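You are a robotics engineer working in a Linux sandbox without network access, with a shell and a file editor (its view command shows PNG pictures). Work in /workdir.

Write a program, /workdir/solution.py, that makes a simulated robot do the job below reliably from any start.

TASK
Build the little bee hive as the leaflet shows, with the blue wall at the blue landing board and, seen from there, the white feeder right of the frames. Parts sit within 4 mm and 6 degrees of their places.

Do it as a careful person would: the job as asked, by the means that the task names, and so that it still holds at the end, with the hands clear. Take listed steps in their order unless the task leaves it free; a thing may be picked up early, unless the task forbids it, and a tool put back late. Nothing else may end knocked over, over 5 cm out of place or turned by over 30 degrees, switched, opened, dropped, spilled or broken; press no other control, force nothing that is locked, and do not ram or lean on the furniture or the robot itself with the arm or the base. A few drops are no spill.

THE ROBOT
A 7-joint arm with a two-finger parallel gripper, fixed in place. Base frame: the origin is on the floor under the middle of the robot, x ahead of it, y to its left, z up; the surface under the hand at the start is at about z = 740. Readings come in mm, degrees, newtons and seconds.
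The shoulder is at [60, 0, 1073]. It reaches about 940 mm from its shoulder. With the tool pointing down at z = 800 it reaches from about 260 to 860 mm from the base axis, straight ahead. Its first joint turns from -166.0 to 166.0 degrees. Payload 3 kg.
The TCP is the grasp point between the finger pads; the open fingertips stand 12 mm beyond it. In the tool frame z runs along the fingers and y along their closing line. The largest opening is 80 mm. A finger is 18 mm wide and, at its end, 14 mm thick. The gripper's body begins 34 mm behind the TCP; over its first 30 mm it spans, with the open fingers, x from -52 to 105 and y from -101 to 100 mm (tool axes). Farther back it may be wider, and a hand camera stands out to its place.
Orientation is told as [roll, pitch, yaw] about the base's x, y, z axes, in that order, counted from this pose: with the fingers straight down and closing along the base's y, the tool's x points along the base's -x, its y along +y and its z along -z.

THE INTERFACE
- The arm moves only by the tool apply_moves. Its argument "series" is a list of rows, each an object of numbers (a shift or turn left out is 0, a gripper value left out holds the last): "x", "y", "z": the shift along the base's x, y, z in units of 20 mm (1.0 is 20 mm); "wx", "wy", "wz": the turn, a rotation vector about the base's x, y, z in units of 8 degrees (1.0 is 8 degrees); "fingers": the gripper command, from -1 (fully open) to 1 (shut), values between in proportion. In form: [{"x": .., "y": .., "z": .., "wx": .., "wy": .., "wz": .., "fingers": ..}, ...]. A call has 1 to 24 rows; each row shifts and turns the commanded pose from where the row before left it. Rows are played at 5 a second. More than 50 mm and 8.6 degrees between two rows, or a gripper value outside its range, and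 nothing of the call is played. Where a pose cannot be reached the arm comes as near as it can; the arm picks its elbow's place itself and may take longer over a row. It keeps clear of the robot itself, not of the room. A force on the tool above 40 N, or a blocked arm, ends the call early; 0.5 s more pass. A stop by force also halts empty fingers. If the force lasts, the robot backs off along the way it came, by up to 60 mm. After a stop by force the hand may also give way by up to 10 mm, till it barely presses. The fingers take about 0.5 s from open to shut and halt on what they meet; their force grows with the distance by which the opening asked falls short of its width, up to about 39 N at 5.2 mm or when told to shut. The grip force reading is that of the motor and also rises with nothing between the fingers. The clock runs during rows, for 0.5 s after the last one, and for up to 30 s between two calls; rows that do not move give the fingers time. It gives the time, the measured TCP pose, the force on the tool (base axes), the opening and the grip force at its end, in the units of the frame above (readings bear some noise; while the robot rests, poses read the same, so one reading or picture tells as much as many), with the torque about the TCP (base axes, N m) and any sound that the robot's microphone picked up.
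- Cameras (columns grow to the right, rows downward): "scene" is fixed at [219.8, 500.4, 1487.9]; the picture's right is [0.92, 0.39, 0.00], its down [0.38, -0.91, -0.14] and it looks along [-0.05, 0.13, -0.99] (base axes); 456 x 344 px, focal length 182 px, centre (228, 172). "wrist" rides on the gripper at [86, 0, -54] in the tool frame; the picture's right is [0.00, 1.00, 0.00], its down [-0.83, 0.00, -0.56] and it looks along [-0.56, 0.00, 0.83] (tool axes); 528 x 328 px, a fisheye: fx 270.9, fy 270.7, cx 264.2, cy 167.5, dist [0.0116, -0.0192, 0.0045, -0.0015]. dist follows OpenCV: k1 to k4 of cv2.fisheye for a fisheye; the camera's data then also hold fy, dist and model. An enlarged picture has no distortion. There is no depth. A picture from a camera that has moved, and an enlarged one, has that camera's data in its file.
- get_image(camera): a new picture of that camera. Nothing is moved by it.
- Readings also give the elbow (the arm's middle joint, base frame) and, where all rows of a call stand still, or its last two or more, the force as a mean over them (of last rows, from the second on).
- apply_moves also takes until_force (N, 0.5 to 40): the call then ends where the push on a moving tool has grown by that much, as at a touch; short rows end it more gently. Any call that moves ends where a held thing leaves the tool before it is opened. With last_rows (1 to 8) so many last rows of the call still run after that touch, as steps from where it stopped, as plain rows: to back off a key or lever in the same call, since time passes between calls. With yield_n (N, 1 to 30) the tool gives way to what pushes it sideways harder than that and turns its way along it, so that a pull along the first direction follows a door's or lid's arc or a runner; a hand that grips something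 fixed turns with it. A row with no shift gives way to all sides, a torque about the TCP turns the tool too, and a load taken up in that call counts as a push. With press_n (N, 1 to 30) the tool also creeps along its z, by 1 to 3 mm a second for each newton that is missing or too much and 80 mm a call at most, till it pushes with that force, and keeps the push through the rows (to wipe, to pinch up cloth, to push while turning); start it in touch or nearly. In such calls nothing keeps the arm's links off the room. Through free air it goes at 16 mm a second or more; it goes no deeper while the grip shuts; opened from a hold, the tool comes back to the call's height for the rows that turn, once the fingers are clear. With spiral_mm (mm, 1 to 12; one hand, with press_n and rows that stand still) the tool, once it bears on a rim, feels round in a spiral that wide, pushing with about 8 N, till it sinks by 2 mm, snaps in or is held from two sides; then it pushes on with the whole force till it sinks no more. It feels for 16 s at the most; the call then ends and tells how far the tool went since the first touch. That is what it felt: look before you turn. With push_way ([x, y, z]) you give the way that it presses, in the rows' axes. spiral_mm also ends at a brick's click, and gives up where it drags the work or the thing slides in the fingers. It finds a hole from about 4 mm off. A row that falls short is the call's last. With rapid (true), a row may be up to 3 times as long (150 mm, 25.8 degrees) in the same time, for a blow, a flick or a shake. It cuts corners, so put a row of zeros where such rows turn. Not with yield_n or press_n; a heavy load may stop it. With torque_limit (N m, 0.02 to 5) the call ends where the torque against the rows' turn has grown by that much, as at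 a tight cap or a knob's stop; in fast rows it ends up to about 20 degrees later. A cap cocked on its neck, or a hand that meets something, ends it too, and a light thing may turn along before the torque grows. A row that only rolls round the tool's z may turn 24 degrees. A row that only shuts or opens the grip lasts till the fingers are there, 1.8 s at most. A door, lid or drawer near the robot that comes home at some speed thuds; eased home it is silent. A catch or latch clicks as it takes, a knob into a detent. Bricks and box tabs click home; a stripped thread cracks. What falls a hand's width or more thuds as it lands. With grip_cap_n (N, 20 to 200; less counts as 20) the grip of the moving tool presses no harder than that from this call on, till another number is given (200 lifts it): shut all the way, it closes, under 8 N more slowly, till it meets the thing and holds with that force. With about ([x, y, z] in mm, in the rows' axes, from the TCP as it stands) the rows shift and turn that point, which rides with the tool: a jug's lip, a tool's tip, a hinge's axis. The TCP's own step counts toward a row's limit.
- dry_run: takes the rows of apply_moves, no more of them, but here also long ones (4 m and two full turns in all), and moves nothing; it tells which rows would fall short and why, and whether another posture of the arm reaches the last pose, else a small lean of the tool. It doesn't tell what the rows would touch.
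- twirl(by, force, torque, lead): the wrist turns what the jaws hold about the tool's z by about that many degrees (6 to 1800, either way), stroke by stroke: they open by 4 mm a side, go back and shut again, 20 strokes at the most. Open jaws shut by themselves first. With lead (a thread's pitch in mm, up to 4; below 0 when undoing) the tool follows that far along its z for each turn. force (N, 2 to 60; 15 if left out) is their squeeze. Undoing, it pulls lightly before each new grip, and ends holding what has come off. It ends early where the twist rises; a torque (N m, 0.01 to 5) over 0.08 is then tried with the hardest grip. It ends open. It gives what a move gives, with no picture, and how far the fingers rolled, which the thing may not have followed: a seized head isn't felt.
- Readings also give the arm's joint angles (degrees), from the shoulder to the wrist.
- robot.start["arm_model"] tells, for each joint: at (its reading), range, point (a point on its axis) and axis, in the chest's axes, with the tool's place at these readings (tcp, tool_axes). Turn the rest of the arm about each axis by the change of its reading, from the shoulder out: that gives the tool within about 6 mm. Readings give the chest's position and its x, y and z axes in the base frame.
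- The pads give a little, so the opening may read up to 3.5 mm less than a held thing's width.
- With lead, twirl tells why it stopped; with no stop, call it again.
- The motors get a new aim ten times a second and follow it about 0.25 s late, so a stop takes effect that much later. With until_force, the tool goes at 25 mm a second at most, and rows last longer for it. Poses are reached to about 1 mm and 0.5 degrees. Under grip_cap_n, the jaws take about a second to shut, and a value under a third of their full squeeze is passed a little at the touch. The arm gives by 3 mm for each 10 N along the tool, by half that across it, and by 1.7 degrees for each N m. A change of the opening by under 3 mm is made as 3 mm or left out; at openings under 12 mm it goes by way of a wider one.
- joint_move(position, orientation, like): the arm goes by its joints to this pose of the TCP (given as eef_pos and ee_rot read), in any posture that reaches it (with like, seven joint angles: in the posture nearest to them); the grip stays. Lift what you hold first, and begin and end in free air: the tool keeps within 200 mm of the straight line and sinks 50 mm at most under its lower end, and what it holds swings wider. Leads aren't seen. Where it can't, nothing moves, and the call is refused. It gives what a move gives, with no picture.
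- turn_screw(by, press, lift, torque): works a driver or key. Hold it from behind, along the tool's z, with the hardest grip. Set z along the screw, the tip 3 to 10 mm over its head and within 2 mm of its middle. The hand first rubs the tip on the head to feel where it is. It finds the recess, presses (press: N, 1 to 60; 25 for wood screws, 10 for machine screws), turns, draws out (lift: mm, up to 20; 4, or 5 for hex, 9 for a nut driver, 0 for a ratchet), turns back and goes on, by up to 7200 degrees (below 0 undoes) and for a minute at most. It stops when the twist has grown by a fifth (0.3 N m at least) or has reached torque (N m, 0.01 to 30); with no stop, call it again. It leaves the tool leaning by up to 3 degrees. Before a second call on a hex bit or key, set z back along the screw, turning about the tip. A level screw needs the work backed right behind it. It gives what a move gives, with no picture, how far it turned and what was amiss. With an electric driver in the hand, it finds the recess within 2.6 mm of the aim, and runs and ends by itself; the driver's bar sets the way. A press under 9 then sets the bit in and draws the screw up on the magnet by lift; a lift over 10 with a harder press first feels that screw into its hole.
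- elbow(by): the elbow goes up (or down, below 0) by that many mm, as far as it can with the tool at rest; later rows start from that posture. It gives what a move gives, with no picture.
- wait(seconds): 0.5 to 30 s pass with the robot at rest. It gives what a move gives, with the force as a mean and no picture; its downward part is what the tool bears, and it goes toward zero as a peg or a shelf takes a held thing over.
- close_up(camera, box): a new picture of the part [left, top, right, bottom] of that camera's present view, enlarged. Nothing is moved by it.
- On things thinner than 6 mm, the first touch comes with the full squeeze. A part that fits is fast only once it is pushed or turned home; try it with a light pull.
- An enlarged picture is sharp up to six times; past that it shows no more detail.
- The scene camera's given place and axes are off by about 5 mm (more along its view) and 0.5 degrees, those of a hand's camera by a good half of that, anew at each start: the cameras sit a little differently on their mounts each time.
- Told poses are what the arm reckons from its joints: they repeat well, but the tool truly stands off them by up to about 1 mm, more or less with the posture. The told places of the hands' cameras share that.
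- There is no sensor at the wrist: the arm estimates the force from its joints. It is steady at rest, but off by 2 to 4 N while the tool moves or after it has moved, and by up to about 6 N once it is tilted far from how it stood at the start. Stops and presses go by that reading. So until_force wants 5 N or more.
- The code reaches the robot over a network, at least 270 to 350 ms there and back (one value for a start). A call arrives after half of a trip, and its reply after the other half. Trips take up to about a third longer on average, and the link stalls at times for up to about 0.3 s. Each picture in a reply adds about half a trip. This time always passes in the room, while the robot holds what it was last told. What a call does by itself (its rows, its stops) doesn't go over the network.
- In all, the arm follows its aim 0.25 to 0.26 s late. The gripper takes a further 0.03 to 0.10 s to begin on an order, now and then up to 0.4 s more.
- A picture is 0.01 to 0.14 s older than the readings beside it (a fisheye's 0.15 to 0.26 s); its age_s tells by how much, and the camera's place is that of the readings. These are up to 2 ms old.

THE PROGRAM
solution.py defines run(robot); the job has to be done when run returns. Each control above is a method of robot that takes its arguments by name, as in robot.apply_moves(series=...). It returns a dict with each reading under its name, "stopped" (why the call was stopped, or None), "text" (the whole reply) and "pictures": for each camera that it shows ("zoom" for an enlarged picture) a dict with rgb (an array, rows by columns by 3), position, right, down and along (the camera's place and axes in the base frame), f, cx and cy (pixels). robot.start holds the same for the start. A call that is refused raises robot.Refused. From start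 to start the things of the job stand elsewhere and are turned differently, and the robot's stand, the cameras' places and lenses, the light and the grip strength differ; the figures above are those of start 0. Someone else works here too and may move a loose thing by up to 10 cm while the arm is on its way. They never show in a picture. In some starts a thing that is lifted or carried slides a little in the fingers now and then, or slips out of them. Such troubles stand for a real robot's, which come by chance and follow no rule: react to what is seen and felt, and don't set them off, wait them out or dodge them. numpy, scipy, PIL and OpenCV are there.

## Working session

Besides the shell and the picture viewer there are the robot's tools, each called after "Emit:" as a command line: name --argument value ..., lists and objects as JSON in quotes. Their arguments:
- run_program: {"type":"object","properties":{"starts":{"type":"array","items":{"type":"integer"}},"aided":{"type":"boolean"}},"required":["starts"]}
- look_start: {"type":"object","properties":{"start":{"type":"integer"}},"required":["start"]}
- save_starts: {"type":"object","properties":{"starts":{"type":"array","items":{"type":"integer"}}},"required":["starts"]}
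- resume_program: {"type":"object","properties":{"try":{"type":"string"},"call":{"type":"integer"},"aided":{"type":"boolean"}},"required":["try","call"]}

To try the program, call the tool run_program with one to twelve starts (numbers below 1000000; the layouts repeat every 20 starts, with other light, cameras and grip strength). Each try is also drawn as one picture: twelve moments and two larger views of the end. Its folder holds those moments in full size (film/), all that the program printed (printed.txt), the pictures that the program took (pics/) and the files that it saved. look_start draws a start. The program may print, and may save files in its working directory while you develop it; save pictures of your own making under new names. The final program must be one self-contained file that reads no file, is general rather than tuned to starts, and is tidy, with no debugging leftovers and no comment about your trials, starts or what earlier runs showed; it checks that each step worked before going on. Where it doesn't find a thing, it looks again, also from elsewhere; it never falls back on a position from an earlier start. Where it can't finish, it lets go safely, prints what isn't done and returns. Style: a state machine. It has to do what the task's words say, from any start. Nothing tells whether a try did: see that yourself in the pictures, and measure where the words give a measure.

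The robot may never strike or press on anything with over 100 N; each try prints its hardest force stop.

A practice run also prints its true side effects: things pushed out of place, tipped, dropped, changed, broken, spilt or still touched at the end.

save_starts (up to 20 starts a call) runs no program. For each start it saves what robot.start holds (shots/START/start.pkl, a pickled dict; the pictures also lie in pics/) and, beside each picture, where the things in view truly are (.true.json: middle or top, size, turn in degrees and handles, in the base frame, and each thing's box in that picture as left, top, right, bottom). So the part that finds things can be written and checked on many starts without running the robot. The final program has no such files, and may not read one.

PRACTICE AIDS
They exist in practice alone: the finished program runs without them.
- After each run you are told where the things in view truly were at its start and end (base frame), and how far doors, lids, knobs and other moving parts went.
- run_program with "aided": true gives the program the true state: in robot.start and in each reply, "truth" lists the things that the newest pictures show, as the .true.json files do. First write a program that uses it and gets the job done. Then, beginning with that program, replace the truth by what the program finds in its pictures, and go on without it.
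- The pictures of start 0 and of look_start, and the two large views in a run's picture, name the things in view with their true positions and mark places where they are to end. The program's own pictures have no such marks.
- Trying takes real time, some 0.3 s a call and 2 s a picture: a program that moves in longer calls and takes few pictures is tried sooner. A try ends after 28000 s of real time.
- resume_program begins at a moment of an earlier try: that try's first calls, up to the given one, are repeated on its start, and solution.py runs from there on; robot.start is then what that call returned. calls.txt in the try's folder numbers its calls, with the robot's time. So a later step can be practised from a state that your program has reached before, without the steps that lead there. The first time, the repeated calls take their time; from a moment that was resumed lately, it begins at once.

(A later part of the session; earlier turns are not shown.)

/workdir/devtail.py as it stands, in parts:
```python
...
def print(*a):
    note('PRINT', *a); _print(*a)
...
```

View /workdir/pics/m.png

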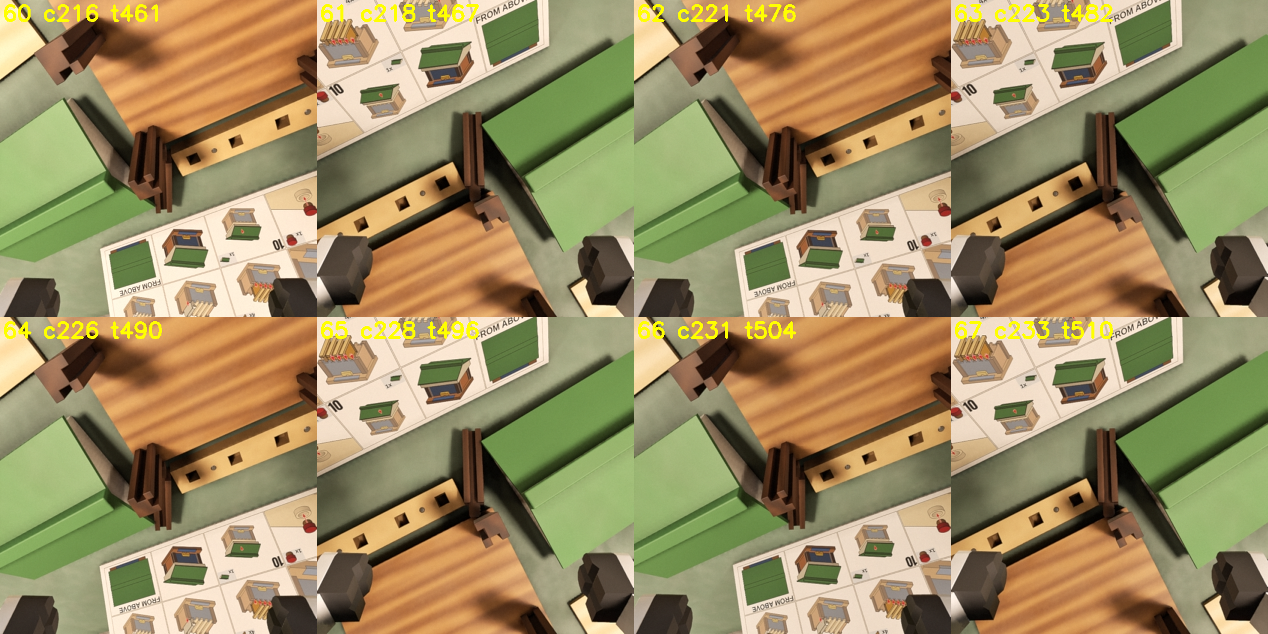

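```bash
cd /workdir && cat src/g_plan.py
```

```text
# ---------------------------------------------------------------- the leaflet's steps, and ways to do them

# A grip is the hand's pose in the part's frame. A step's seats are poses on the floor board, and the part goes
# in along `way` by `depth`. Handles are grips that only serve to move a part about. Its lies are the angles
# of roll at which it may be set on the table; from some of them it tips over to the one before.
Grip = namedtuple("Grip", "cost hand width")
Step = namedtuple("Step", "kind grips seats depth way handles lies", defaults=[-UP, [], ()])
Route = namedtuple("Route", "cost path joints")
Pick = namedtuple("Pick", "cost grip opening route")
Place = namedtuple("Place", "cost goal drop route")
Plan = namedtuple("Plan", "purpose pick place")
BUILD, SET_DOWN, SLIDE, DRAG, NUDGE = "build", "set down", "slide", "drag", "nudge"
HANGING = (FRAME_KIND, FEEDER_KIND)
STEEPEST = 66.0    # the most that the hand is leaned


def grips(shape, width, places, yaws, pitches, backs=(0,)):
    """Grips at (cost, x, y, z) places, or so far back from them, with the hand's body clear of the part."""
    every = [Grip(cost + abs(pitch) / 25 + back / 10, pose(x, y, z, yaw, pitch) @ pose(z=back), width)
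             for (cost, x, y, z), yaw, pitch, back in itertools.product(places, yaws, pitches, backs)]
    return sorted((g for g in every if clearance([(HAND, g.hand)], [(shape, np.eye(4))], 5) > 3), key=lambda g: g.cost)


def both_ways(x, y, z, yaw):
    return [pose(x, y, z, yaw), pose(x, y, z, yaw + 180)]


def leaflet_steps():
    leans, steep = (0, 15, -15, 28, -28), (45, -45, 57, -57, 35, -35)
    halves, across, quarters = (0, 180), (90, -90), (0, 90, 180, 270)

    post_grips = (grips(POST, 26, [(0, 0, 0, 92)], quarters, leans)
                  + grips(POST, 26, [(1, 0, 0, 88), (2, 0, 0, 60)], quarters, steep, [6]))
    post_handles = grips(POST, 26, [(0, 0, 0, 52), (2, 0, 0, 20), (2, 0, 0, 88)], quarters, across + (115, -115), [3])

    def post(x, y, yaw):
        return Step(POST_KIND, post_grips, [pose(x, y, BOARD, yaw)], 18, handles=post_handles, lies=[90])

    def wall(kind, z, seats, teeth=(-18, 18, -54, 54)):
        places = [(abs(x) / 25 + up / 8, x, 0, z + up) for x in (0, -30, 30) for up in (0, 5)]
        by_tooth = grips(kind.shape, 15.4, [(abs(x) / 25, x, 0, 92) for x in teeth], across, (45, -45), [17])
        return Step(kind, grips(kind.shape, 9, places, halves, (0, 15, -15, 30, 40, 50)), seats, WALL_HEIGHT,
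                    handles=by_tooth)

    def hanging(kind, width, x, lies=()):
        """Leaning back brings the camera too near a lug to measure well, so those grips cost more."""
        places = np.array([(0, 0, 0, -6), (1, 0, 0, 3), (1.5, 0, 0, 5), (4, -35, 0, 0), (4, 35, 0, 0)])
        every = (grips(kind.shape, width, places, halves, (0, 15, 28))
                 + grips(kind.shape, width, places + [3, 0, 0, 0], halves, (-15, -28)))
        return Step(kind, sorted(every, key=lambda grip: grip.cost), both_ways(x, MIDDLE, RIM - 0.6, 90), 92, lies=lies)

    block_grips = [grip for z, yaw, pitches in ((18, -90, (30, 38, 46)), (21, -90, [27]), (18, 90, [-39]))
                   for grip in grips(BLOCK, 56, [((z - 18) / 5, 0, -16.5, z)], [yaw], pitches)]
    block_handles = (grips(BLOCK, 56, [(0, 0, -4, 17)], across, leans)
                     + grips(BLOCK, 12, [(1, 0, -6, 26)], halves, leans)
                     + grips(BLOCK, 56, [(2, 0, -5, 12)], across, range(-180, 180, 15), (7, 14))
                     + [Grip(12, pose(0, 4.5, 12, roll=-90) @ pose(yaw=yaw, pitch=pitch), 24)
                        for yaw in halves for pitch in leans + (42, -42)])
    plug_handles = (grips(PLUG, 32, [(0, 0, 0, 27)], range(0, 360, 15), (40, 52, -40))
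                    + grips(PLUG, 32, [(0, 0, 0, 23)], across, steep + across, [3])
                    + grips(PLUG, 23, [(0, 0, 0, 2)], across, (135, -135, 150, -150), [1]))
    ridge = [(abs(x) / 20, x, 0, 85.5) for x in (0, -15, 15)]
    askew = [Grip(0, pose(x, -3 * side, 89.5, roll=20 * side) @ pose(yaw=yaw, pitch=pitch), 25) for pitch, x, side, yaw
             in itertools.product((0, 12, -12, 24, -24), (-50, 50, -85, 85, -115, 115), (-1, 1), halves)]
    return [
        post(-SIDE, BACK, 90), post(SIDE, BACK, 0), post(SIDE, FRONT, 270), post(-SIDE, FRONT, 180),
        wall(BACK_KIND, 86, both_ways(0, BACK, BOARD, 0)),
        *(wall(END_KIND, 94, both_ways(x, MIDDLE, BOARD, 90), teeth=()) for x in (-SIDE, SIDE)),
        wall(BLUE_KIND, 86, both_ways(0, FRONT, BOARD, 0)),
        Step(BLOCK_KIND, sorted(block_grips, key=lambda grip: grip.cost), [pose(0, FRONT - 4.5, BOARD)], 11,
             np.array([0.0, 1.0, 0.0]), block_handles, (0, 25, 90, 125, 180)),
        *(hanging(FRAME_KIND, 20, x) for x in NOTCHES[:4]),
        hanging(FEEDER_KIND, 26, NOTCHES[4], [0]),
        Step(CROWN_KIND, grips(CROWN, 42, [(0, 0, 0, 21.5)], range(0, 360, 30), (0, -10, -20)),
             both_ways(0, MIDDLE, RIM, 0), 0, lies=[0]),
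        Step(PLUG_KIND, grips(PLUG, 32, [(0, 0, 0, 30)], range(0, 360, 15), leans),
             [pose(0, MIDDLE, RIM + CROWN_TOP - PLUG_STEM, yaw) for yaw in quarters], PLUG_STEM,
             handles=plug_handles, lies=(0, 20, 90, 115)),
        Step(ROOF_KIND, grips(ROOF, 22, ridge, halves, leans), both_ways(0, MIDDLE, ROOF_SEAT, 0), 25,
             handles=askew, lies=[0]),
    ]


def racks(found):
    """The racks, as (shape, pose), from the (kind, pose) of the parts that stand in them."""
    def racked(*kinds):
        return [T for kind, T in found if kind in kinds and abs(T[2, 3] - kind.rests[0][2, 3]) < 3 and tilt_of(T) < 5]

    out = []
    for poses, half_x, half_y in ((racked(POST_KIND), 21, 21), (racked(END_KIND, BACK_KIND, BLUE_KIND), 47, 26)):
        if poses:
            corners = np.vstack([apply(T, slab(half_x, half_y, 0, 1)) for T in poses])[:, :2]
            corners = np.vstack([np.insert(corners, 2, z, axis=1) for z in (TABLE, TABLE + BOARD)])
            out.append((Shape([corners], step=8.0), np.eye(4)))
    hanging = racked(*HANGING)
    if hanging:
        across = [apply(inv(hanging[0]), T[:3, 3])[1] for T in hanging]
        spares = range(1 + (len(hanging) < 5))
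        boards = [end + side * (26.5 + 47 * spare) for end, side in ((min(across), -1), (max(across), 1))
                  for spare in spares]
        solids = [box(-68, 68, y - 5.5, y + 5.5, -101, -LUG) for y in boards]
        solids += [box(57 * side, 68 * side, min(boards), max(boards), -25, -LUG) for side in (-1, 1)]
        out.append((Shape(solids, step=5.0), hanging[0]))
    return out


class Planner:
    """Chooses grips and straight ways among the things on the table."""

    def __init__(self, kinematics, parts, fixtures, skyline):
        self.kinematics, self.parts, self.skyline = kinematics, parts, skyline
        self.things = [TABLE_TOP, *parts, *fixtures]

    def room(self, hand, gap, load=()):
        return clearance(outfit(hand, gap, load), self.things, 12.0)

    def fits(self, hand, gap, margin):
        """Whether the fingers have this margin at a pose, and the hand's body a wider one."""
        return (clearance(fingers(hand, gap), self.things, 5.0) >= margin
                and clearance([(HAND, hand)], self.things, 10.0) >= 6)

    def opening(self, hand, width, spares=(18, 10, 6), margin=1.5):
        """The widest opening around a part of this width for which there is room, or None."""
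        return next((width + spare for spare in spares if self.fits(hand, width + spare, margin)), None)

    def route(self, start, gap, load=()):
        """A way from the poses in start straight up, and on to where the hand and its load can travel."""
        hand = start[-1]
        rise = self.skyline - heights(outfit(hand, gap, load))[0]
        outward = (hand[:3, 3] - self.kinematics.shoulder) * [1, 1, 0]
        radius = np.linalg.norm(outward)
        top = shifted(hand, (np.clip(radius, 370, 660) / radius - 1) * outward + max(rise + 60, 90) * UP)
        for lift in (max(rise + 15, 60), 90, 45):
            clear = shifted(hand, lift * UP)
            cost, joints = self.kinematics.follow([*start, between(hand, clear, 0.33), between(hand, clear, 0.67),
                                                   clear, between(clear, top, 0.5), top])
            if cost < 7 and all(self.room(between(clear, top, k), gap, load) >= 10 for k in np.linspace(0, 1, 6)):
                return Route(cost + max(tilt_of(hand) - 46, 0) / 8, [*start, clear, top], joints[-1])
        return None

    def pick(self, step, grip, T):
        """The way to take a part at pose T with this grip, or None."""
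        hand = T @ grip.hand
        opening = tilt_of(hand) < STEEPEST and self.opening(hand, grip.width)
        route = opening and self.route([hand], opening, [(step.kind.shape, inv(grip.hand))])
        return Pick(grip.cost + route.cost + (grip.width + 18 - opening) / 8, grip, opening, route) if route else None

    def place(self, step, width, held, goals):
        """The easiest way to bring a held part to one of the goals, or None. It may be let go a little above it."""
        places = []
        for goal in goals:
            hand = goal @ inv(held)
            drops = range(22 if step.kind in HANGING and goal[2, 3] > TABLE + 95 else 1)
            drop = next((h for h in drops if tilt_of(hand) < STEEPEST and self.fits(shifted(hand, h * UP), width, 0.8)),
                        None)
            if drop is not None:
                start, tight = [shifted(hand, drop * UP)], 0
                if step.way[2] == 0:
                    start.append(shifted(hand, -25 * goal[:3, :3] @ step.way + 8 * UP))
                    tight = max(8 - clearance([(HAND, start[-1])], self.things, 8.0), 0)
                route = tight < 7 and self.route(start, width, [(step.kind.shape, held)])
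                if route:
                    places.append(Place(route.cost + drop / 4 + tight / 2, goal, drop, route))
        return min(places, key=lambda place: place.cost, default=None)

    def plan(self, step, T, seats, banned=()):
        """The easiest way to take the part at pose T and bring it to one of the seats, or None."""
        best, least = None, np.inf
        for grip in step.grips:
            if least <= grip.cost + 0.15:
                break
            pick = not any(grip is g for g in banned) and self.pick(step, grip, T)
            place = pick and self.place(step, grip.width, inv(grip.hand), seats)
            if place and pick.cost + place.cost < least:
                best, least = Plan(BUILD, pick, place), pick.cost + place.cost
        return best

    def set_down(self, step, T, seats, berths, banned=()):
        """A plan to move the part at pose T to a berth where it is more upright or easier to take, or None."""
        def lie(U):
            return round((tilt_of(U) if U[2, 1] > -0.3 else 360 - tilt_of(U)) / 90 + 0.3)

        def rank(U):
            leans = [round(tilt_of(g.hand)) for g in every[:150]
                     if tilt_of(U @ g.hand) < 50 and self.fits(U @ g.hand, g.width + 10, 1.5)]
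            return lie(U), min(leans, default=180), -len(leans)

        every = step.handles + step.grips
        picks = [self.pick(step, grip, T) for grip in every if not any(grip is g for g in banned)]
        picks, best, least = sorted(filter(None, picks), key=lambda pick: pick.cost), None, rank(T)
        for goal, rest in berths if picks else ():
            if lie(rest) > least[0] or clearance([(step.kind.shape, shifted(goal, 4 * UP))], self.parts, 3.0) < 3:
                continue
            for pick in [pick for pick in picks if tilt_of(goal @ pick.grip.hand) < STEEPEST][:8]:
                place = self.place(step._replace(way=-UP), pick.grip.width, inv(pick.grip.hand), [goal])
                if place:
                    if self.plan(step, rest, seats):
                        return Plan(SET_DOWN, pick, place)
                    if rank(rest) < least:
                        best, least = Plan(SET_DOWN, pick, place), rank(rest)
                    break
        return best

    def shove(self, purpose, grip, opening, hands, goal):
        """The plan that moves the hand, with a part under it, through these poses, or None."""
        if all(self.fits(hand, opening, 1.5) for hand in hands):
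            there, away = self.route(hands[::-1], opening), self.route(hands, opening)
            if there and away:
                return Plan(purpose, Pick(there.cost, grip, opening, there._replace(path=there.path[-3:])),
                            Place(away.cost, goal, 0, away))
        return None

    def slide(self, step, T, seats, ground, banned=()):
        """A plan to slide the part at pose T over the ground to where it is easy to take, or None."""
        shape = step.kind.shape
        easy = step._replace(grips=[grip for grip in step.grips if tilt_of(T @ grip.hand) < 50][:8])
        handles = [(grip, self.opening(T @ grip.hand, grip.width)) for grip in step.handles
                   if not any(grip is g for g in banned) and len(self.kinematics.solutions(T @ grip.hand))]
        handles = [(grip, opening) for grip, opening in handles if opening and tilt_of(T @ grip.hand) < 55][:60]
        shifts = np.vstack([[0, 0, 0], *(ring(radius, 0, 12) for radius in (45, 90, 135, 180))])
        moves = [(x, y, turn) for x, y, _ in shifts for turn in (range(-150, 151, 30) if step.kind.period else [0])
                 if not (x or y) or ground.distance(T[None, :3, 3] + [x, y, 0])[0] < -shape.radius / 3]
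        for move in sorted(moves, key=lambda m: np.hypot(*m[:2]) + abs(m[2]) * shape.radius / 50) if handles else ():
            way = [slid(T, k * np.array(move)) for k in np.linspace(0, 1, 8)]
            if (any(clearance([(shape, U)], self.things[1:], 10.0) < min(k + 1, 8) for k, U in enumerate(way[1:]))
                    or not any(self.fits(way[-1] @ g.hand, g.width + 22, 2.0) for g in easy.grips)):
                continue
            then = self.plan(easy, way[-1], seats)
            for grip, opening in handles if then and then.pick.route.cost < 2.5 else ():
                plan = self.shove(SLIDE, grip, opening, [U @ grip.hand for U in way], way[-1])
                if plan:
                    return plan
        return None

    def drag(self, step, T, ground):
        """A plan to drag a hemmed-in part at pose T aside, under a fingertip's edge, or None."""
        shape = step.kind.shape
        plumb = apply(T, shape.centre) + np.outer(np.arange(100, -100, -0.5), UP)
        top = plumb[np.argmax(shape.distance(apply(inv(T), plumb)) < 0)]
        level = np.argsort(np.abs(T[2, :3]))[0]
        heading = np.degrees(np.arctan2(T[1, level], T[0, level]))
        tight = max(clearance([(shape, T)], self.things[1:], 2.0) - 1, -1.5)
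        barred = [g for g in step.grips + step.handles if tilt_of(T @ g.hand) < 50 and not self.pick(step, g, T)]
        for radius, direction in itertools.product((15, 30, 50, 80), range(0, 360, 45)):
            shifts = np.outer(np.linspace(0, radius, 6), pose(yaw=heading + direction)[:3, 0])
            goal = shifted(T, shifts[-1])
            if (ground.distance(goal[None, :3, 3])[0] > max(ground.distance(T[None, :3, 3])[0], 0)
                    or any(clearance([(shape, shifted(T, by))], self.things[1:], 2.0) < tight for by in shifts[1:])
                    or not any(self.fits(goal @ g.hand, g.width + 14, 1.5) and self.pick(step, g, goal)
                               for g in barred)):
                continue
            for pitch, turn in itertools.product((0, 25, -25), range(0, 360, 45)):
                hand = pose(*top, heading + turn, pitch, 8) @ pose(-9 * np.sign(pitch), 14, 12)
                plan = self.shove(DRAG, Grip(0, inv(T) @ hand, 0), 0, [shifted(hand, shift) for shift in shifts], goal)
                if plan:
                    return plan
        return None

    def nudge(self, shape, T, seat):
        """A plan to push a part that hangs off centre at pose T along its notches, by a lug's end, or None."""
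        along, *across = apply(inv(seat), T[:3, 3])
        plans = []
        for beside, (yaw, half) in itertools.product((0, -6, 6), ((0, 9), (180, 9), (90, 14), (270, 14))):
            home = shape.corners[:, 0].max() + half
            hands = [seat @ pose(np.sign(along) * (home + back), beside, 3, yaw) for back in (16, 8, 0)]
            plans.append(np.hypot(*across) < 3.5 and self.shove(NUDGE, Grip(0, inv(T) @ hands[0], 0), 0, hands, seat))
        return min(filter(None, plans), key=lambda plan: plan.pick.cost, default=None)
```

```bash
cd /workdir && cat src/b_kit.py src/h_bench.py
```

```text
# ---------------------------------------------------------------- the kit and the hand

TABLE = 740.0
PIXEL_CENTRE = 0.5
BOARD = 24.0                          # thickness of the floor board and of the low racks
WALL_HEIGHT = 105.0
FRONT, BACK, SIDE = -51.0, 81.0, 100.0   # lines of the posts on the floor board; the landing board is at -y
MIDDLE = (FRONT + BACK) / 2
NOTCHES = (-72.0, -36.0, 0.0, 36.0, 72.0)
RIM = BOARD + WALL_HEIGHT
LUG = 11.4                            # thickness of the lugs of frames and feeder
CROWN_TOP = 22.0
PLUG_STEM, PLUG_TOP = 16.0, 30.0
RIDGE = 89.0
ROOF_SEAT = RIM - 10


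def prism(outline, half, axis):
    """A convex outline, drawn out by half to both sides along x (axis 0) or y (axis 1)."""
    return np.array([np.insert(np.array(p, float), axis, side) for p in outline for side in (-half, half)])


def notched_wall(entrance):
    def tooth(a, b):
        top = a + 2.4 * (a > -93), b - 2.4 * (b < 93)
        return prism([(a, 93), (b, 93), (a, 100), (b, 100), (top[0], WALL_HEIGHT), (top[1], WALL_HEIGHT)], 4.5, 1)

    ends = [-93.4] + [x + side for x in NOTCHES for side in (-10.3, 10.3)] + [93.4]
    feet = [box(-93.4, -23.5, -4.5, 4.5, 0, 13), box(23.5, 93.4, -4.5, 4.5, 0, 13)] if entrance else []
    return Shape([slab(93.4, 4.5, 13 * entrance, 93), *feet, *(tooth(a, b) for a, b in zip(ends[::2], ends[1::2]))])


def tongue(side):
    return np.vstack([box(7 * side, 23 * side, 0, 8, 0, 12), box(7 * side, 20.8 * side, 8, 11, 0, 9.8)])


FLOOR = Shape([slab(118, 99, 0, BOARD)],
              [rectangle(x - 7, x + 7, y - 7, y + 7, BOARD) for x in (-SIDE, SIDE) for y in (FRONT, BACK)]
              + [rectangle(-75, 75, -99, -73, BOARD)])
POST = Shape([box(-6, 13, -6, 13, 0, 105), box(-13, -5, -13, -5, 0, 105), box(-13, -6, 5, 13, 0, 105),
              box(5, 13, -13, -6, 0, 105), np.vstack([slab(6.6, 6.6, -15, 0), slab(4, 4, -18, -15)])], step=1.5)
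END_WALL = Shape([np.vstack([slab(59.5, 4.5, 2.4, WALL_HEIGHT - 2.4), slab(57.4, 2.3, 0, WALL_HEIGHT)])], step=1.5)
BACK_WALL = notched_wall(False)
BLUE_WALL = notched_wall(True)
BLOCK = Shape([box(-28, 28, -12, 0, 7, 24), box(-28, -7, -12, 0, 0, 7), box(7, 28, -12, 0, 0, 7),
               tongue(-1), tongue(1)], step=1.0)
FRAME = Shape([slab(76, 10, -LUG, 0), slab(55, 7, -92, -LUG)], step=1.5)
FEEDER = Shape([slab(55, 13, -87.5, 0), slab(76, 10, -LUG, 0)], [rectangle(-52.5, 52.5, -10, 10, 0)], step=1.5)
CROWN = Shape([slab(113, 79, 0, 6.7), np.vstack([ring(21, 6.7), ring(21, CROWN_TOP)])], [ring(14, CROWN_TOP)])
PLUG = Shape([np.vstack([ring(16, PLUG_STEM), ring(16, PLUG_TOP - 1), ring(15, PLUG_TOP)]),
              np.vstack([ring(11.5, 0), ring(11.5, PLUG_STEM)])], step=1.0)
ROOF = Shape([prism([(0, 68), (0, 75), (side * 98, 29), (side * 98, 35.5)], 130, 0) for side in (-1, 1)]
             + [slab(130, 11, 68, RIDGE), prism([(-88, 0), (88, 0), (-88, 33), (88, 33), (0, 68)], 122.5, 0)])
TABLE_TOP = Shape([slab(2000, 2000, -50, 0)], step=2000), pose(z=TABLE)

# The hand's frame has its origin at the TCP, z back along the fingers, y along their closing line
# and x away from the camera, so that its roll, pitch and yaw are those of the readings.
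HAND = Shape([np.vstack([slab(17, 100, 36, 36), slab(22, 104, 48, 48), slab(32, 104, 112, 112)]),
              box(28, 52, -18, 18, 52, 92),
              prism([(-98, 50), (-112, 69), (-92, 86), (-77, 66)], 14, 1),
              prism([(-82, 70), (-90, 82), (-28, 112), (-28, 98)], 7, 1),
              np.vstack([ring(46, 105, 8), ring(85, 125, 8), ring(85, 165, 8)])], step=8.0)
FINGER = Shape([box(-9, 9, 0, 14, -12, 11),
                np.vstack([box(-9, 9, 5, 14, 9, 9), box(-10.5, 10.5, 14, 27, 30, 40)])], step=3.0)


def fingers(hand, gap):
    return [(FINGER, hand @ pose(yaw=side) @ pose(y=gap / 2)) for side in (0, 180)]


def outfit(hand, gap, load=()):
    """The hand, its fingers and its load, which is a list of (shape, pose in the hand)."""
    return [(HAND, hand), *fingers(hand, gap), *((shape, hand @ T) for shape, T in load)]


def clearance(group, others, enough=40.0):
    """The least distance between two lists of (shape, pose), or enough if it is more."""
    least = enough
    for a, A in group:
        for b, B in others:
            T = inv(B) @ A
            if np.linalg.norm(apply(T, a.centre) - b.centre) - a.radius - b.radius < least:
                least = min(least, b.gap_to(apply(T, a.points), least), a.gap_to(apply(inv(T), b.points), least))
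    return least


# ---------------------------------------------------------------- what is known of the table

def on_table(shape, T):
    """Pose T made exact if the shape rests on the table there, or else None."""
    normals = ConvexHull(shape.corners).equations[:, :3] @ T[:3, :3].T
    axis = np.cross(normals[normals[:, 2].argmin()], -UP)
    if np.linalg.norm(axis) > 0.07 or abs(heights([(shape, T)])[0] - TABLE) > 3.5:
        return None
    U = nudged(shape, T, np.r_[0, 0, 0, np.degrees(axis[::-1])])
    return shifted(U, (TABLE - heights([(shape, U)])[0]) * UP)


class Part:
    """A part that is not built in yet. A fallen one is taken before others of its kind."""

    def __init__(self, kind, T, fallen=False):
        self.kind, self.T, self.fallen = kind, T, fallen
        self.banned = []


class Bench:
    """The floor board with what is built on it, the loose parts and their racks."""

    def __init__(self):
        self.floor = None
        self.built = [(FLOOR, np.eye(4))]
        self.hive = FLOOR
        self.loose, self.racks, self.homes = [], [], []
        self.ground = None

    def of(self, kind):
        return [part for part in self.loose if part.kind is kind]

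    def others(self, but=None):
        return [(part.kind.shape, part.T) for part in self.loose if part is not but]

    def things(self, but=None):
        if self.floor is None:
            return []
        return [(shape, self.floor @ T) for shape, T in self.built] + self.others(but)

    def skyline(self, but=None):
        return max([TABLE + RIM] + [heights([thing])[1] for thing in self.things(but)])

    def hidden(self, eye, points):
        """The share of the points that the hive hides from the eye."""
        if self.floor is None:
            return 0.0
        return self.hive.hides(apply(inv(self.floor), eye), apply(inv(self.floor), points)).mean()

    def planner(self, kinematics, but=None):
        return Planner(kinematics, self.things(but), self.racks, self.skyline(but))

    def add(self, shape, T):
        self.built.append((shape, T))
        self.hive = merged(self.built)

    def take_stock(self):
        """Notes the racks, and the ground that is known to be table as things stand on it."""
        self.homes = [(part.kind, part.T) for part in self.loose]
        self.racks = racks(self.homes)
        corners = np.vstack([apply(T, shape.corners) for shape, T in self.things()])[:, :2]
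        self.ground = Shape([np.vstack([np.insert(corners, 2, z, axis=1) for z in (0, 2 * TABLE)])], step=500)

    def sight_hive(self, views, span=0):
        """Fits the hive to pictures, searching within span if that is given. Returns the pose and its support."""
        hiding, starts = self.others(), [self.floor]
        if span:
            ticks = np.arange(-span, span + 1, 5.0)
            poses = [slid(self.floor, [0, 0, yaw]) for yaw in range(-45, 46, 3)]
            starts += sweep(views, self.hive, poses, lattice(ticks, ticks, [0]), 5.0, hiding, keep=5)
        fits = [slid(T, adjust(lambda x: [(view, self.hive, slid(T, x)) for view in views],
                               [3, 3, 1], (8, 5, 3, 2), hiding)[0]) for T in starts]
        return max(((T, support(views, self.hive, T, hiding)) for T in fits), key=lambda fit: fit[1])

    def shows_hive(self, views):
        return sum(len(view.edges(self.hive, self.floor, self.others())[0]) for view in views) > 60

    def sight_part(self, views, kind, T, but=None):
        """Fits a part near pose T to pictures. Returns the pose and the belief in it."""
        def best(starts):
            fits = [refine(views, kind, start, things, (9, 6, 4, 3, 2)) for start in starts]
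            return max(((U, belief(views, kind, U, things)) for U in fits), key=lambda fit: fit[1], default=(T, 0))

        things = self.things(but)
        near, twisted = best([T]), best(T @ pose(yaw=turn) for turn in kind.twists[1:])
        if twisted[1] > near[1] + 0.035 * (but is not None):
            near = twisted
        if near[1] > 0.72:
            return near
        ticks = np.arange(-15, 16, 1.5)
        poses = [slid(near[0], [0, 0, turn * 90 / kind.shape.radius]) for turn in range(-4, 5)]
        far = best(sweep(views, kind.shape, poses, lattice(ticks, ticks, [0]), 1.5, things, keep=4))
        return far if far[1] > near[1] + 0.1 else near

    def confirms(self, views, part, T):
        """How well the pictures confirm a known part at pose T. In a shadow its edges alone may do so."""
        things = self.things(part)
        return max(belief(views, part.kind, T, things), support(views, part.kind.shape, T, things) - 0.22)

    def seek(self, views, part, centre, span):
        """The likeliest pose of a lost part, as (belief, pose): as it was, standing elsewhere, or lying anyhow."""
        kind, things = part.kind, self.things(part)
        guesses = [part.T @ pose(yaw=turn) for turn in kind.twists]
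        guesses += [T for _, T in locate(views, kind, centre, span, things, 2)]
        fits = [refine(views, kind, T, things, (6, 4, 3, 2), 3, 3) for T in guesses]
        rated = [(belief(views, kind, T, things), T) for T in fits]
        if max(rating for rating, _ in rated) < 0.62:
            rated.append(hunt(views, kind, centre, span, things))
        rating, T = max(rated, key=lambda r: r[0])
        if kind is END_KIND and T[2, 2] < 0:
            T = T @ pose(z=WALL_HEIGHT, roll=180)
        if not kind.period:
            T = T @ pose(yaw=np.degrees(np.arctan2(-T[2, 0], T[2, 1])))
        flat = on_table(kind.shape, T)
        return rating, T if flat is None else refine(views, kind, flat, things, (3, 2))

    def review(self, views, but):
        """Fits the other loose parts anew, as far as the pictures show them."""
        for part in self.loose:
            if part is not but and any(len(view.edges(part.kind.shape, part.T)[0]) > 30 for view in views):
                T, rating = self.sight_part(views, part.kind, part.T, part)
                if rating > 0.55:
                    part.T = T

    def berths(self, part, lies):
        """Where a part may be set down, as (pose, pose at rest): in a home of its kind, or in the open."""
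        def laid(place, yaw, roll, face):
            T = pose(yaw=yaw, roll=roll) @ pose(yaw=face)
            return shifted(T, place - [*apply(T, kind.shape.centre)[:2], heights([(kind.shape, T)])[0]])

        kind = part.kind
        berths = [(home @ pose(yaw=turn),) * 2 for other, home in self.homes if other is kind
                  for turn in range(0, 360, 180 if kind.period == 180 else 90)]
        places = lattice(range(-700, 701, 30), range(-700, 701, 30), [TABLE])
        places = places[self.ground.distance(places) < -kind.shape.radius]
        obstacles = self.things(part) + self.racks
        room = np.min([shape.distance(apply(inv(T), places + 5 * UP)) for shape, T in obstacles], axis=0)
        worth = (np.minimum(room - kind.shape.radius, 70) - np.abs(np.linalg.norm(places[:, :2], axis=1) - 520) / 8
                 - np.linalg.norm(places - part.T[:3, 3], axis=1) / 20)
        spread = [apply(self.floor, [0, MIDDLE, BOARD])] if kind is POST_KIND else []
        for k in np.argsort(-worth):
            if room[k] > kind.shape.radius and all(np.linalg.norm(places[k] - place) > 70 for place in spread):
                spread.append(places[k])
        return berths + [(laid(place, yaw, lie, face), laid(place, yaw, lie // 90 * 90, face)) for lie, place, yaw, face
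                         in itertools.product(lies, spread[:6], range(0, 360, 45), kind.twists)]
```

```bash
cd /workdir && cp final.py final_036.py && cat > solution.py <<'EOF'
def run(robot):
    r = robot.wait(seconds=0.5)
    print(r["eef_pos"], r["ee_rot"])
    robot.apply_moves(series=[{"x": -1.5, "y": -1.5, "z": 0.3}] * 8)
EOF
cat src/c_vis.py
```

```text
# ---------------------------------------------------------------- pictures and edge fitting

SHADE_AND_HUE = np.array([[1 / 3, 1 / 3, 1 / 3], [1.2, -1.2, 0.0], [0.4, 0.4, -0.8]])


class View:
    """One enlarged picture with its camera, whose told place is corrected by its mount and by the arm's sag."""

    def __init__(self, picture, mount=np.eye(4), sag=0.0):
        self.rgb = picture["rgb"]
        self.height, self.width = self.rgb.shape[:2]
        self.told = np.eye(4)
        axes = np.array([picture["right"], picture["down"], picture["along"]], float).T
        self.told[:3, :3] = Rotation.from_matrix(axes).as_matrix()
        self.told[:3, 3] = picture["position"]
        self.f = float(picture["f"])
        self.c = np.array([picture["cx"], picture["cy"]], float) - PIXEL_CENTRE
        self.remount(mount, sag)
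        self.hand = self.twin = None
        self.clear = np.ones((self.height, self.width), np.uint8)
        self.slopes, self.masks = {}, {}

    def remount(self, mount, sag):
        self.T = shifted(self.told @ mount, -sag * UP)
        self.eye = self.T[:3, 3]

    def ride(self, hand, gap):
        """Notes the hand that carried the camera, and what it covers of the picture."""
        self.hand = hand
        self.clear[max(0, int(self.c[1] + 0.78 * self.f)):] = 0
        for shape, T in fingers(hand, gap):
            for solid in shape.solids:
                cv2.fillConvexPoly(self.clear, cv2.convexHull(self.project(apply(T, solid)).astype(np.int32)), 0)
        self.clear = cv2.erode(self.clear, None, iterations=int(self.f / 40))

    def in_hand(self, twin):
        """The picture with its camera placed in the hand's frame, and with only the edges that its twin shows too."""
        view = copy.copy(self)
        view.T = inv(self.hand) @ self.T
        view.eye, view.twin = view.T[:3, 3], twin
        return view

    def project(self, points):
        p = (points - self.eye) @ self.T[:3, :3]
        return p[..., :2] / np.maximum(p[..., 2:], 1.0) * self.f + self.c

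    def pick(self, layer, uv):
        """The layer's values at these pixels, 0 at the picture's border and beyond it."""
        inside = ((uv >= 3) & (uv <= np.array([self.width, self.height]) - 4)).all(-1)
        at = (uv * inside[..., None] + 0.5).astype(int)
        return (layer[at[..., 1], at[..., 0]] > 0) & inside

    def inside(self, uv):
        return self.pick(self.clear, uv)

    def coloured(self, colour, uv):
        if colour not in self.masks:
            hsv = cv2.cvtColor(cv2.GaussianBlur(self.rgb.astype(np.float32) / 255, (0, 0), 0.8), cv2.COLOR_RGB2HSV)
            hsv[..., 0] = (hsv[..., 0] + 30) % 360 - 30
            self.masks[colour] = cv2.inRange(hsv, colour[::2], colour[1::2]) & (self.clear * 255)
        return self.pick(self.masks[colour], uv)

    def scale(self, points):
        """Pixels per mm at these points."""
        return self.f / np.maximum((points - self.eye) @ self.T[:3, 2], 1.0)

    def unhidden(self, points, things=()):
        free = np.ones(len(points), bool)
        for shape, T in things:
            back = inv(T)
            eye, local = apply(back, self.eye), apply(back, points)
            rays = unit(local - eye)
            near = free & (np.linalg.norm(np.cross(rays, shape.centre - eye), axis=1) < shape.radius)
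            if near.any():
                free[near] = ~shape.hides(eye, local[near])
        return free

    def slope(self, blur):
        """The picture's structure tensor (xx, xy, yy), in which hue counts for more than shade."""
        if blur not in self.slopes:
            picture = self.rgb.astype(np.float32) + 25
            sharp, level = (cv2.GaussianBlur(picture, (0, 0), sigma) for sigma in (blur, 2 * blur + 2))
            gx, gy = (cv2.transform(cv2.Scharr(sharp, -1, dx, 1 - dx, scale=1 / 32) / level, SHADE_AND_HUE)
                      for dx in (1, 0))
            tensor = np.dstack([(gx * gx).sum(2), (gx * gy).sum(2), (gy * gy).sum(2)])
            self.slopes[blur] = tensor * (2 * np.pi * (blur ** 2 + 0.8))
        return self.slopes[blur]

    def contrast(self, uv, normals, blur):
        """The height of the step across edges with these normals, at pixels uv (edges x tries x 2)."""
        t = cv2.remap(self.slope(blur), uv.astype(np.float32), None, cv2.INTER_LINEAR)
        nx, ny = normals[..., 0], normals[..., 1]
        across = t[..., 0] * nx * nx + 2 * t[..., 1] * nx * ny + t[..., 2] * ny * ny
        height = np.sqrt(np.maximum(across - 1.5 * (t[..., 0] + t[..., 2] - across), 0))
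        return height if self.twin is None else np.minimum(height, self.twin.contrast(uv, normals, blur))

    def edges(self, shape, T, things=(), most=500):
        """The shape's edge points that show clearly at pose T: indices, pixels and normals."""
        points = apply(T, shape.points)
        to_eye = unit(apply(inv(T), self.eye) - shape.points)
        f1, f2 = np.sum(shape.n1 * to_eye, axis=1), np.sum(shape.n2 * to_eye, axis=1)
        uv = self.project(points)
        side_on = np.abs(np.sum(shape.tangents * to_eye, axis=1)) < 0.97
        i = np.flatnonzero((np.maximum(f1, f2) > 0.02) & (shape.sharp | (f1 * f2 < 0)) & side_on & self.inside(uv))
        i = i[::len(i) // (2 * most) + 1]
        i = i[self.unhidden(points[i], [(shape, T), *things])]
        i = i[::len(i) // most + 1]
        along = unit(self.project(points[i] + 0.1 * shape.tangents[i] @ T[:3, :3].T) - uv[i])
        return i, uv[i], along[:, ::-1] * [1, -1]

    def profile(self, uv, normals, steps):
        """The contrast across edges, at so many pixels along their normals."""
        along = normals[:, None, ::-1] * [1, -1]
        tries = uv[:, None] + steps[..., None] * normals[:, None]
        return np.mean([self.contrast(tries + k * along, normals[:, None], 0.8) for k in (-1.5, 0, 1.5)], axis=0)

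    def confirm(self, shape, T, things=()):
        """The number of the shape's edge points in view, and how many of them show, in all directions, 0 to 1."""
        i, uv, normals = self.edges(shape, T, things, most=300)
        if len(i) < 8:
            return 0, 1.0
        slack = np.clip(0.7 * self.scale(apply(T, shape.points[i])), 1.2, 5)
        profile = self.profile(uv, normals, np.outer(slack, np.arange(-7, 8) / 3))
        left, mid, right = profile[:, 3:10], profile[:, 4:11], profile[:, 5:12]
        found = np.max(mid * ((mid > left) & (mid >= right)), axis=1) > np.maximum(0.07, profile.max(1) / 4)
        shares = np.linalg.solve(normals.T @ normals + 2 * np.eye(2), normals[found].T @ normals[found])
        return len(i), found.mean() ** 0.85 * max(np.linalg.eigvals(shares).real.min(), 0) ** 0.15

    def snap(self, uv, normals, reach):
        """For each edge point, the way along its normal to the likeliest edge, and that edge's contrast."""
        steps = np.arange(-reach - 1, reach + 1.01, 0.5)
        profile = self.profile(uv, normals, steps)
        left, mid, right = profile[:, :-2], profile[:, 1:-1], profile[:, 2:]
        worth = np.where((mid > left) & (mid >= right), np.sqrt(mid), 0) * np.exp(-1.5 * (steps[1:-1] / reach) ** 2)
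        best = np.arange(len(uv)), worth.argmax(1)
        around = np.clip(best[1][:, None] + np.arange(-1, 4), 0, len(steps) - 1)
        height = np.take_along_axis(profile, around, 1)
        height = np.maximum(height - height[:, [0, -1]].max(1, keepdims=True), 0) + 1e-9
        way = np.sum(height * steps[around], axis=1) / height.sum(1)
        return way, np.where(worth[best] > 0, mid[best], 0)


def leverage(normals):
    """Weights of edge points, 1 in all, by which edges of a rare direction count as much as the others."""
    weights = np.sum(normals @ np.linalg.inv(normals.T @ normals + 2 * np.eye(2)) * normals, axis=1)
    return weights / weights.sum()


def adjust(layout, spread, reaches=(6, 4, 3, 2, 2), things=(), start=None):
    """Fits unknowns to picture edges. layout(x) lists (view, shape, pose); spread is each unknown's prior.

    Returns the unknowns, the share of the edge points that were found, and the unknowns' standard errors.
    """
    spread = np.asarray(spread, float)
    x = np.zeros(len(spread)) if start is None else np.array(start, float)
    share, errors = 0.0, spread
    for reach in reaches:
        seen, ways, contrasts = [], [], []
        for view, shape, T in layout(x):
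            i, uv, normals = view.edges(shape, T, things)
            seen.append((i, uv, normals))
            if len(i):
                way, contrast = view.snap(uv, normals, reach)
                ways.append(way)
                contrasts.append(contrast)
        if sum(map(len, ways)) < 8:
            return x, 0.0, spread
        way, contrast = np.concatenate(ways), np.concatenate(contrasts)

        def moved(y):
            return np.concatenate([np.sum((view.project(apply(T, shape.points[i])) - uv) * normals, axis=1)
                                   for (view, shape, T), (i, uv, normals) in zip(layout(y), seen)])

        J = np.stack([moved(x + 0.01 * e) / 0.01 for e in np.eye(len(x))], axis=1)
        trust = np.clip((contrast - 0.04) / 0.2, 0, 1)
        step = np.zeros(len(x))
        for tolerance in (reach / 2, reach / 3, reach / 4, reach / 4):
            weight = trust / (1 + ((way - J @ step) / tolerance) ** 2) ** 2
            normal = J.T @ (J * weight[:, None]) + np.diag(spread ** -2.0)
            step = np.linalg.solve(normal, J.T @ (weight * way) - x / spread ** 2)
        x = x + step
        share = leverage(np.vstack([normals for _, _, normals in seen])) @ (
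            (np.abs(way - J @ step) < 1.5) & (contrast > 0.07))
        errors = np.sqrt(np.diag(np.linalg.inv(normal)))
    layout(x)
    return x, share, errors


def sweep(views, shape, poses, shifts, step, things=(), keep=1):
    """Tries the shape at each of the poses under each of the shifts, which lie step apart. Returns the best."""
    found = []
    for T in poses:
        score = np.zeros(len(shifts))
        for view in views:
            i, _, normals = view.edges(shape, T, things, most=160)
            if len(i) >= 8:
                points = apply(T, shape.points[i])
                blur = float(np.clip(round(0.5 * step * np.median(view.scale(points))), 1, 6))
                uv = view.project(points[:, None] + shifts)
                score += leverage(normals) @ np.sqrt(np.minimum(view.contrast(uv, normals[:, None], blur), 0.4))
        found += [(score[k], shifted(T, shifts[k])) for k in np.argsort(-score)[:30]]
    best = []
    for _, T in sorted(found, key=lambda f: -f[0]):
        if len(best) < keep and all(separation(shape, T, U) > 3 * step for U in best):
            best.append(T)
    return best


def support(views, shape, T, things=()):
    """How well the pictures together show the shape's edges at pose T, 0 to 1."""
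    counts, shares = np.array([view.confirm(shape, T, things) for view in views]).T
    weights = np.minimum(counts, 100)
    return np.prod((shares + 0.01) ** (weights / max(weights.sum(), 1))) * weights.sum() / (weights.sum() + 5)


def separation(shape, A, B):
    """How far the shape's corners move from pose A to pose B, at the most."""
    return np.linalg.norm(apply(A, shape.corners) - apply(B, shape.corners), axis=1).max()
```

Emit:
resume_program --try "036_start218" --call 659

```text
start 218: the program ran to its end; ended at 1170 s after 2 calls; force stops 0; side effects: none; picture: runs/037_start218/film.png
truly, at the start (base frame, mm): hive floor board middle [330.0, 551.0, 752.0], turned -3.0 degrees; corner post middle [260.0, 693.0, 807.0], turned 0.0 degrees; corner post middle [320.0, 693.0, 807.0], turned 90.0 degrees; corner post middle [380.0, 693.0, 807.0], turned 0.0 degrees; corner post middle [440.0, 693.0, 807.0], turned 90.0 degrees; end wall middle [70.0, 384.0, 798.0], turned 0.0 degrees; end wall middle [70.0, 430.0, 798.0], turned 0.0 degrees; notched wall middle [70.0, 476.0, 798.0], turned 0.0 degrees; entrance wall middle [70.0, 522.0, 798.0], turned 0.0 degrees; comb frame middle [-34.0, 653.0, 796.0], turned 0.0 degrees; comb frame middle [13.0, 653.0, 796.0], turned 0.0 degrees; comb frame middle [60.0, 653.0, 796.0], turned 0.0 degrees; comb frame middle [107.0, 653.0, 796.0], turned 0.0 degrees; syrup feeder middle [154.0, 653.0, 798.0], turned 0.0 degrees; entrance block middle [498.0, 452.0, 752.0], turned 30.0 degrees; crown board middle [676.0, 423.0, 751.0], turned 0.0 degrees
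truly, at the end (base frame, mm): hive floor board middle [329.0, 555.0, 752.0], turned -3.0 degrees; corner post middle [227.0, 509.0, 807.0], turned 177.0 degrees; entrance wall middle [326.0, 504.0, 816.0], turned -3.0 degrees; hive roof middle [330.0, 571.0, 903.0], turned -3.0 degrees
[330.0, 570.1, 1042.6] [-0.1, -14.9, 176.9]
```

```bash
cd /workdir && ./mk.sh && cat sv.py nt.sh ed.py t62.py && sed -n 255,302p src/i_build.py
```

```text
2163 solution.py
from tools import *
KINDS={k.name:k for k in KIT}; STEPS=leaflet_steps()
def rundir(n): return sorted(glob.glob(f'/workdir/runs/{n}*'))[0]
def load(n): return pickle.load(open(rundir(n)+'/shots.pkl','rb'))
def mkview(s):
    T=s['told']; v=View(dict(rgb=cv2.imdecode(s['jpg'],1),right=T[:3,0],down=T[:3,1],along=T[:3,2],position=T[:3,3],f=s['f'],cx=s['c'][0]+PIXEL_CENTRE,cy=s['c'][1]+PIXEL_CENTRE),s['mount'],s.get('sag',0.0)); v.ride(s['hand'],s['gap']); return v
def kind_of(s): return KINDS[s['kind']] if s.get('kind') else STEPS[len(STEPS)-s['left']].kind
def hive_of(s): return [(sh,s['floor']@T) for sh,T in zip([FLOOR]+[t.kind.shape for t in STEPS],s['built'])]
def show(s,i='',over=True,k=1):
    v=mkview(s); items=[]
    if over and s['floor'] is not None:
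        items=hive_of(s)
        if s['held'] is not None: items.append((kind_of(s).shape,v.hand@s['held']))
        elif s['part'] is not None: items.append((kind_of(s).shape,s['part']))
    im=draw(v,items,items,k); cv2.putText(im,f"{i} {s['name']} {kind_of(s).name}",(4,14),0,0.5,(0,255,255),1); return im
if __name__=='__main__':
    S=load(sys.argv[1]); idx=eval(sys.argv[2]); cols=int(sys.argv[3]); sc=float(sys.argv[4]); over=len(sys.argv)<6
    mont([show(S[i],i,over) for i in idx if i<len(S)],'pics/m.png',cols,sc)
#!/bin/bash
# nt.sh run n  -> last n notes
grep -v "STATE\|hint" /workdir/runs/$1*/notes.txt | tr '\n' '~' | sed 's/~   shot \([0-9]*\)/ #\1/g' | tr '~' '\n' | tail -${2:-20} | head -${3:-1000} | cut -c1-150
def sub(p,a,b,cnt=1):
    p='/workdir/src/'+p; s=open(p).read(); assert a in s,(p,a[:60]); open(p,'w').write(s.replace(a,b,cnt))
def cut(p,a,b,new):
    p='/workdir/src/'+p; s=open(p).read(); i=s.index(a); j=s.index(b,i) if b else len(s); open(p,'w').write(s[:i]+new+s[j:])
from t50 import *
runs=[r.split('/')[-1] for r in sorted(glob.glob('runs/031_*'))+sorted(glob.glob('runs/025_start6[1-8]'))]
for run in runs[int(sys.argv[1])::2]:
    out=[]
    for left in (8,7,6,5,4):
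        try: B=snap(run,left,0)
        except IndexError: continue
        ps=[(B.direct_plan(p),p) for p in B.bench.of(B.step.kind)]; pl,part=min((p for p in ps if p[0]),key=lambda p:p[0].pick.cost+p[0].place.cost)
        H=inv(pl.pick.grip.hand); s=f"|{np.degrees(np.arctan2(H[0,2],H[2,2])):.0f} {pl.pick.cost+pl.place.cost:.1f}"
        for d in (-5.5,5.5):
            part.T=B.seats[0]@pose(x=d,z=-0.6); p=B.direct_plan(part) or B.indirect_plan(part); s+=' '+(p.purpose[0]+f'{p.pick.cost:.0f}' if p else 'NONE')
        out.append(s)
    print(run[-3:],*out,flush=True)
        if len(view.edges(part.kind.shape, part.T, self.bench.things(part))[0]) < 30:
            return 0.0
        T = self.bench.sight_part([view], part.kind, part.T, part)[0]
        rating = self.bench.confirms([view], part, T)
        note("there", rating, apply(inv(part.T), T[:3, 3]), yaw_of(inv(part.T) @ T))
        if rating < THERE:
            return None
        way, part.T = separation(part.kind.shape, T, part.T), T
        return way

    def approach(self):
        """Goes above the part and then near it, checking each time that it is still where it was."""
        arm, part, pick = self.arm, self.part, self.plan.pick
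        hand, clear, top = pick.route.path
        if arm.gap < 70:
            arm.open_to(80)
        onward = self.plan.place.route.path[1:] if self.plan.purpose in (SLIDE, DRAG, NUDGE) else []
        if not (self.travel(top, pick.route.joints) and arm.can_follow([clear, hand, *onward])):
            part.banned.append(pick.grip)
            self.troubles += 0.5
            note("banned")
            return self.choose
        for near in (False, True):
            between_pads = unit(UP - hand[2, 1] * hand[:3, 1])
            arm.follow([shifted(part.T @ pick.grip.hand, 45 * between_pads) if near else clear])
            way = self.still_there()
            if way is None or way > 5:
                print(f"{part.kind.name}: it has moved")
                self.troubles += 0.5
                arm.follow([clear, top])
                return self.search if way is None else self.choose
        return {DRAG: self.drag, NUDGE: self.nudge}.get(self.plan.purpose, self.grasp)

    def take_hold(self):
        """Shuts the fingers on the part and tells whether they hold it. If not, they open again."""
        arm, pick = self.arm, self.plan.pick
        hand = self.part.T @ pick.grip.hand
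        arm.open_to(pick.opening)
        met = arm.glide(hand, 5.0, until_force=10)
        if not met:
            arm.settle(hand)
            arm.open_to(0)
        note("gap", met, arm.gap, arm.off(hand), arm.reading["ft_force"])
        if met or abs(arm.gap - pick.grip.width) > 4:
            print(f"{self.part.kind.name}: the fingers did not get hold of it")
            self.troubles += 1
            arm.open_to(pick.opening)
            return False
```

Emit:
run_program --starts '[212]'

```text
start 212: the program ran to its end; ended at 1313 s after 732 calls; force stops 0; side effects: none; picture: runs/038_start212/film.png
truly, at the start (base frame, mm): hive floor board middle [327.0, 606.0, 752.0], turned 0.0 degrees; corner post middle [210.0, 743.0, 807.0], turned 0.0 degrees; corner post middle [270.0, 743.0, 807.0], turned 90.0 degrees; corner post middle [330.0, 743.0, 807.0], turned 0.0 degrees; corner post middle [390.0, 743.0, 807.0], turned 90.0 degrees; end wall middle [20.0, 434.0, 798.0], turned 0.0 degrees; end wall middle [20.0, 480.0, 798.0], turned 0.0 degrees; notched wall middle [20.0, 526.0, 798.0], turned 0.0 degrees; entrance wall middle [20.0, 572.0, 798.0], turned 0.0 degrees; comb frame middle [-84.0, 703.0, 796.0], turned 0.0 degrees; comb frame middle [-37.0, 703.0, 796.0], turned 0.0 degrees; comb frame middle [10.0, 703.0, 796.0], turned 0.0 degrees; comb frame middle [57.0, 703.0, 796.0], turned 0.0 degrees; syrup feeder middle [104.0, 703.0, 798.0], turned 0.0 degrees; entrance block middle [331.0, 450.0, 752.0], turned 2.0 degrees; crown board middle [598.0, 470.0, 751.0], turned 4.0 degrees
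truly, at the end (base frame, mm): hive floor board middle [328.0, 605.0, 752.0], turned 0.0 degrees; hive roof middle [329.0, 620.0, 903.0], turned 180.0 degrees; leaflet middle [419.0, 955.0, 873.0], turned 1.0 degrees
post: the arm was stopped: stopped in row 4: the held thing left the tool; the commanded pose is now the measured one
post: the arm was stopped: stopped in row 4: the held thing left the tool; the commanded pose is now the measured one
post: it has moved
post: it has moved
feeder: the arm was stopped: stopped in row 4: the held thing left the tool; the commanded pose is now the measured one
roof: it has moved
roof: it has moved
The hive is built.
t=1313 cpu=136 shots=150
```

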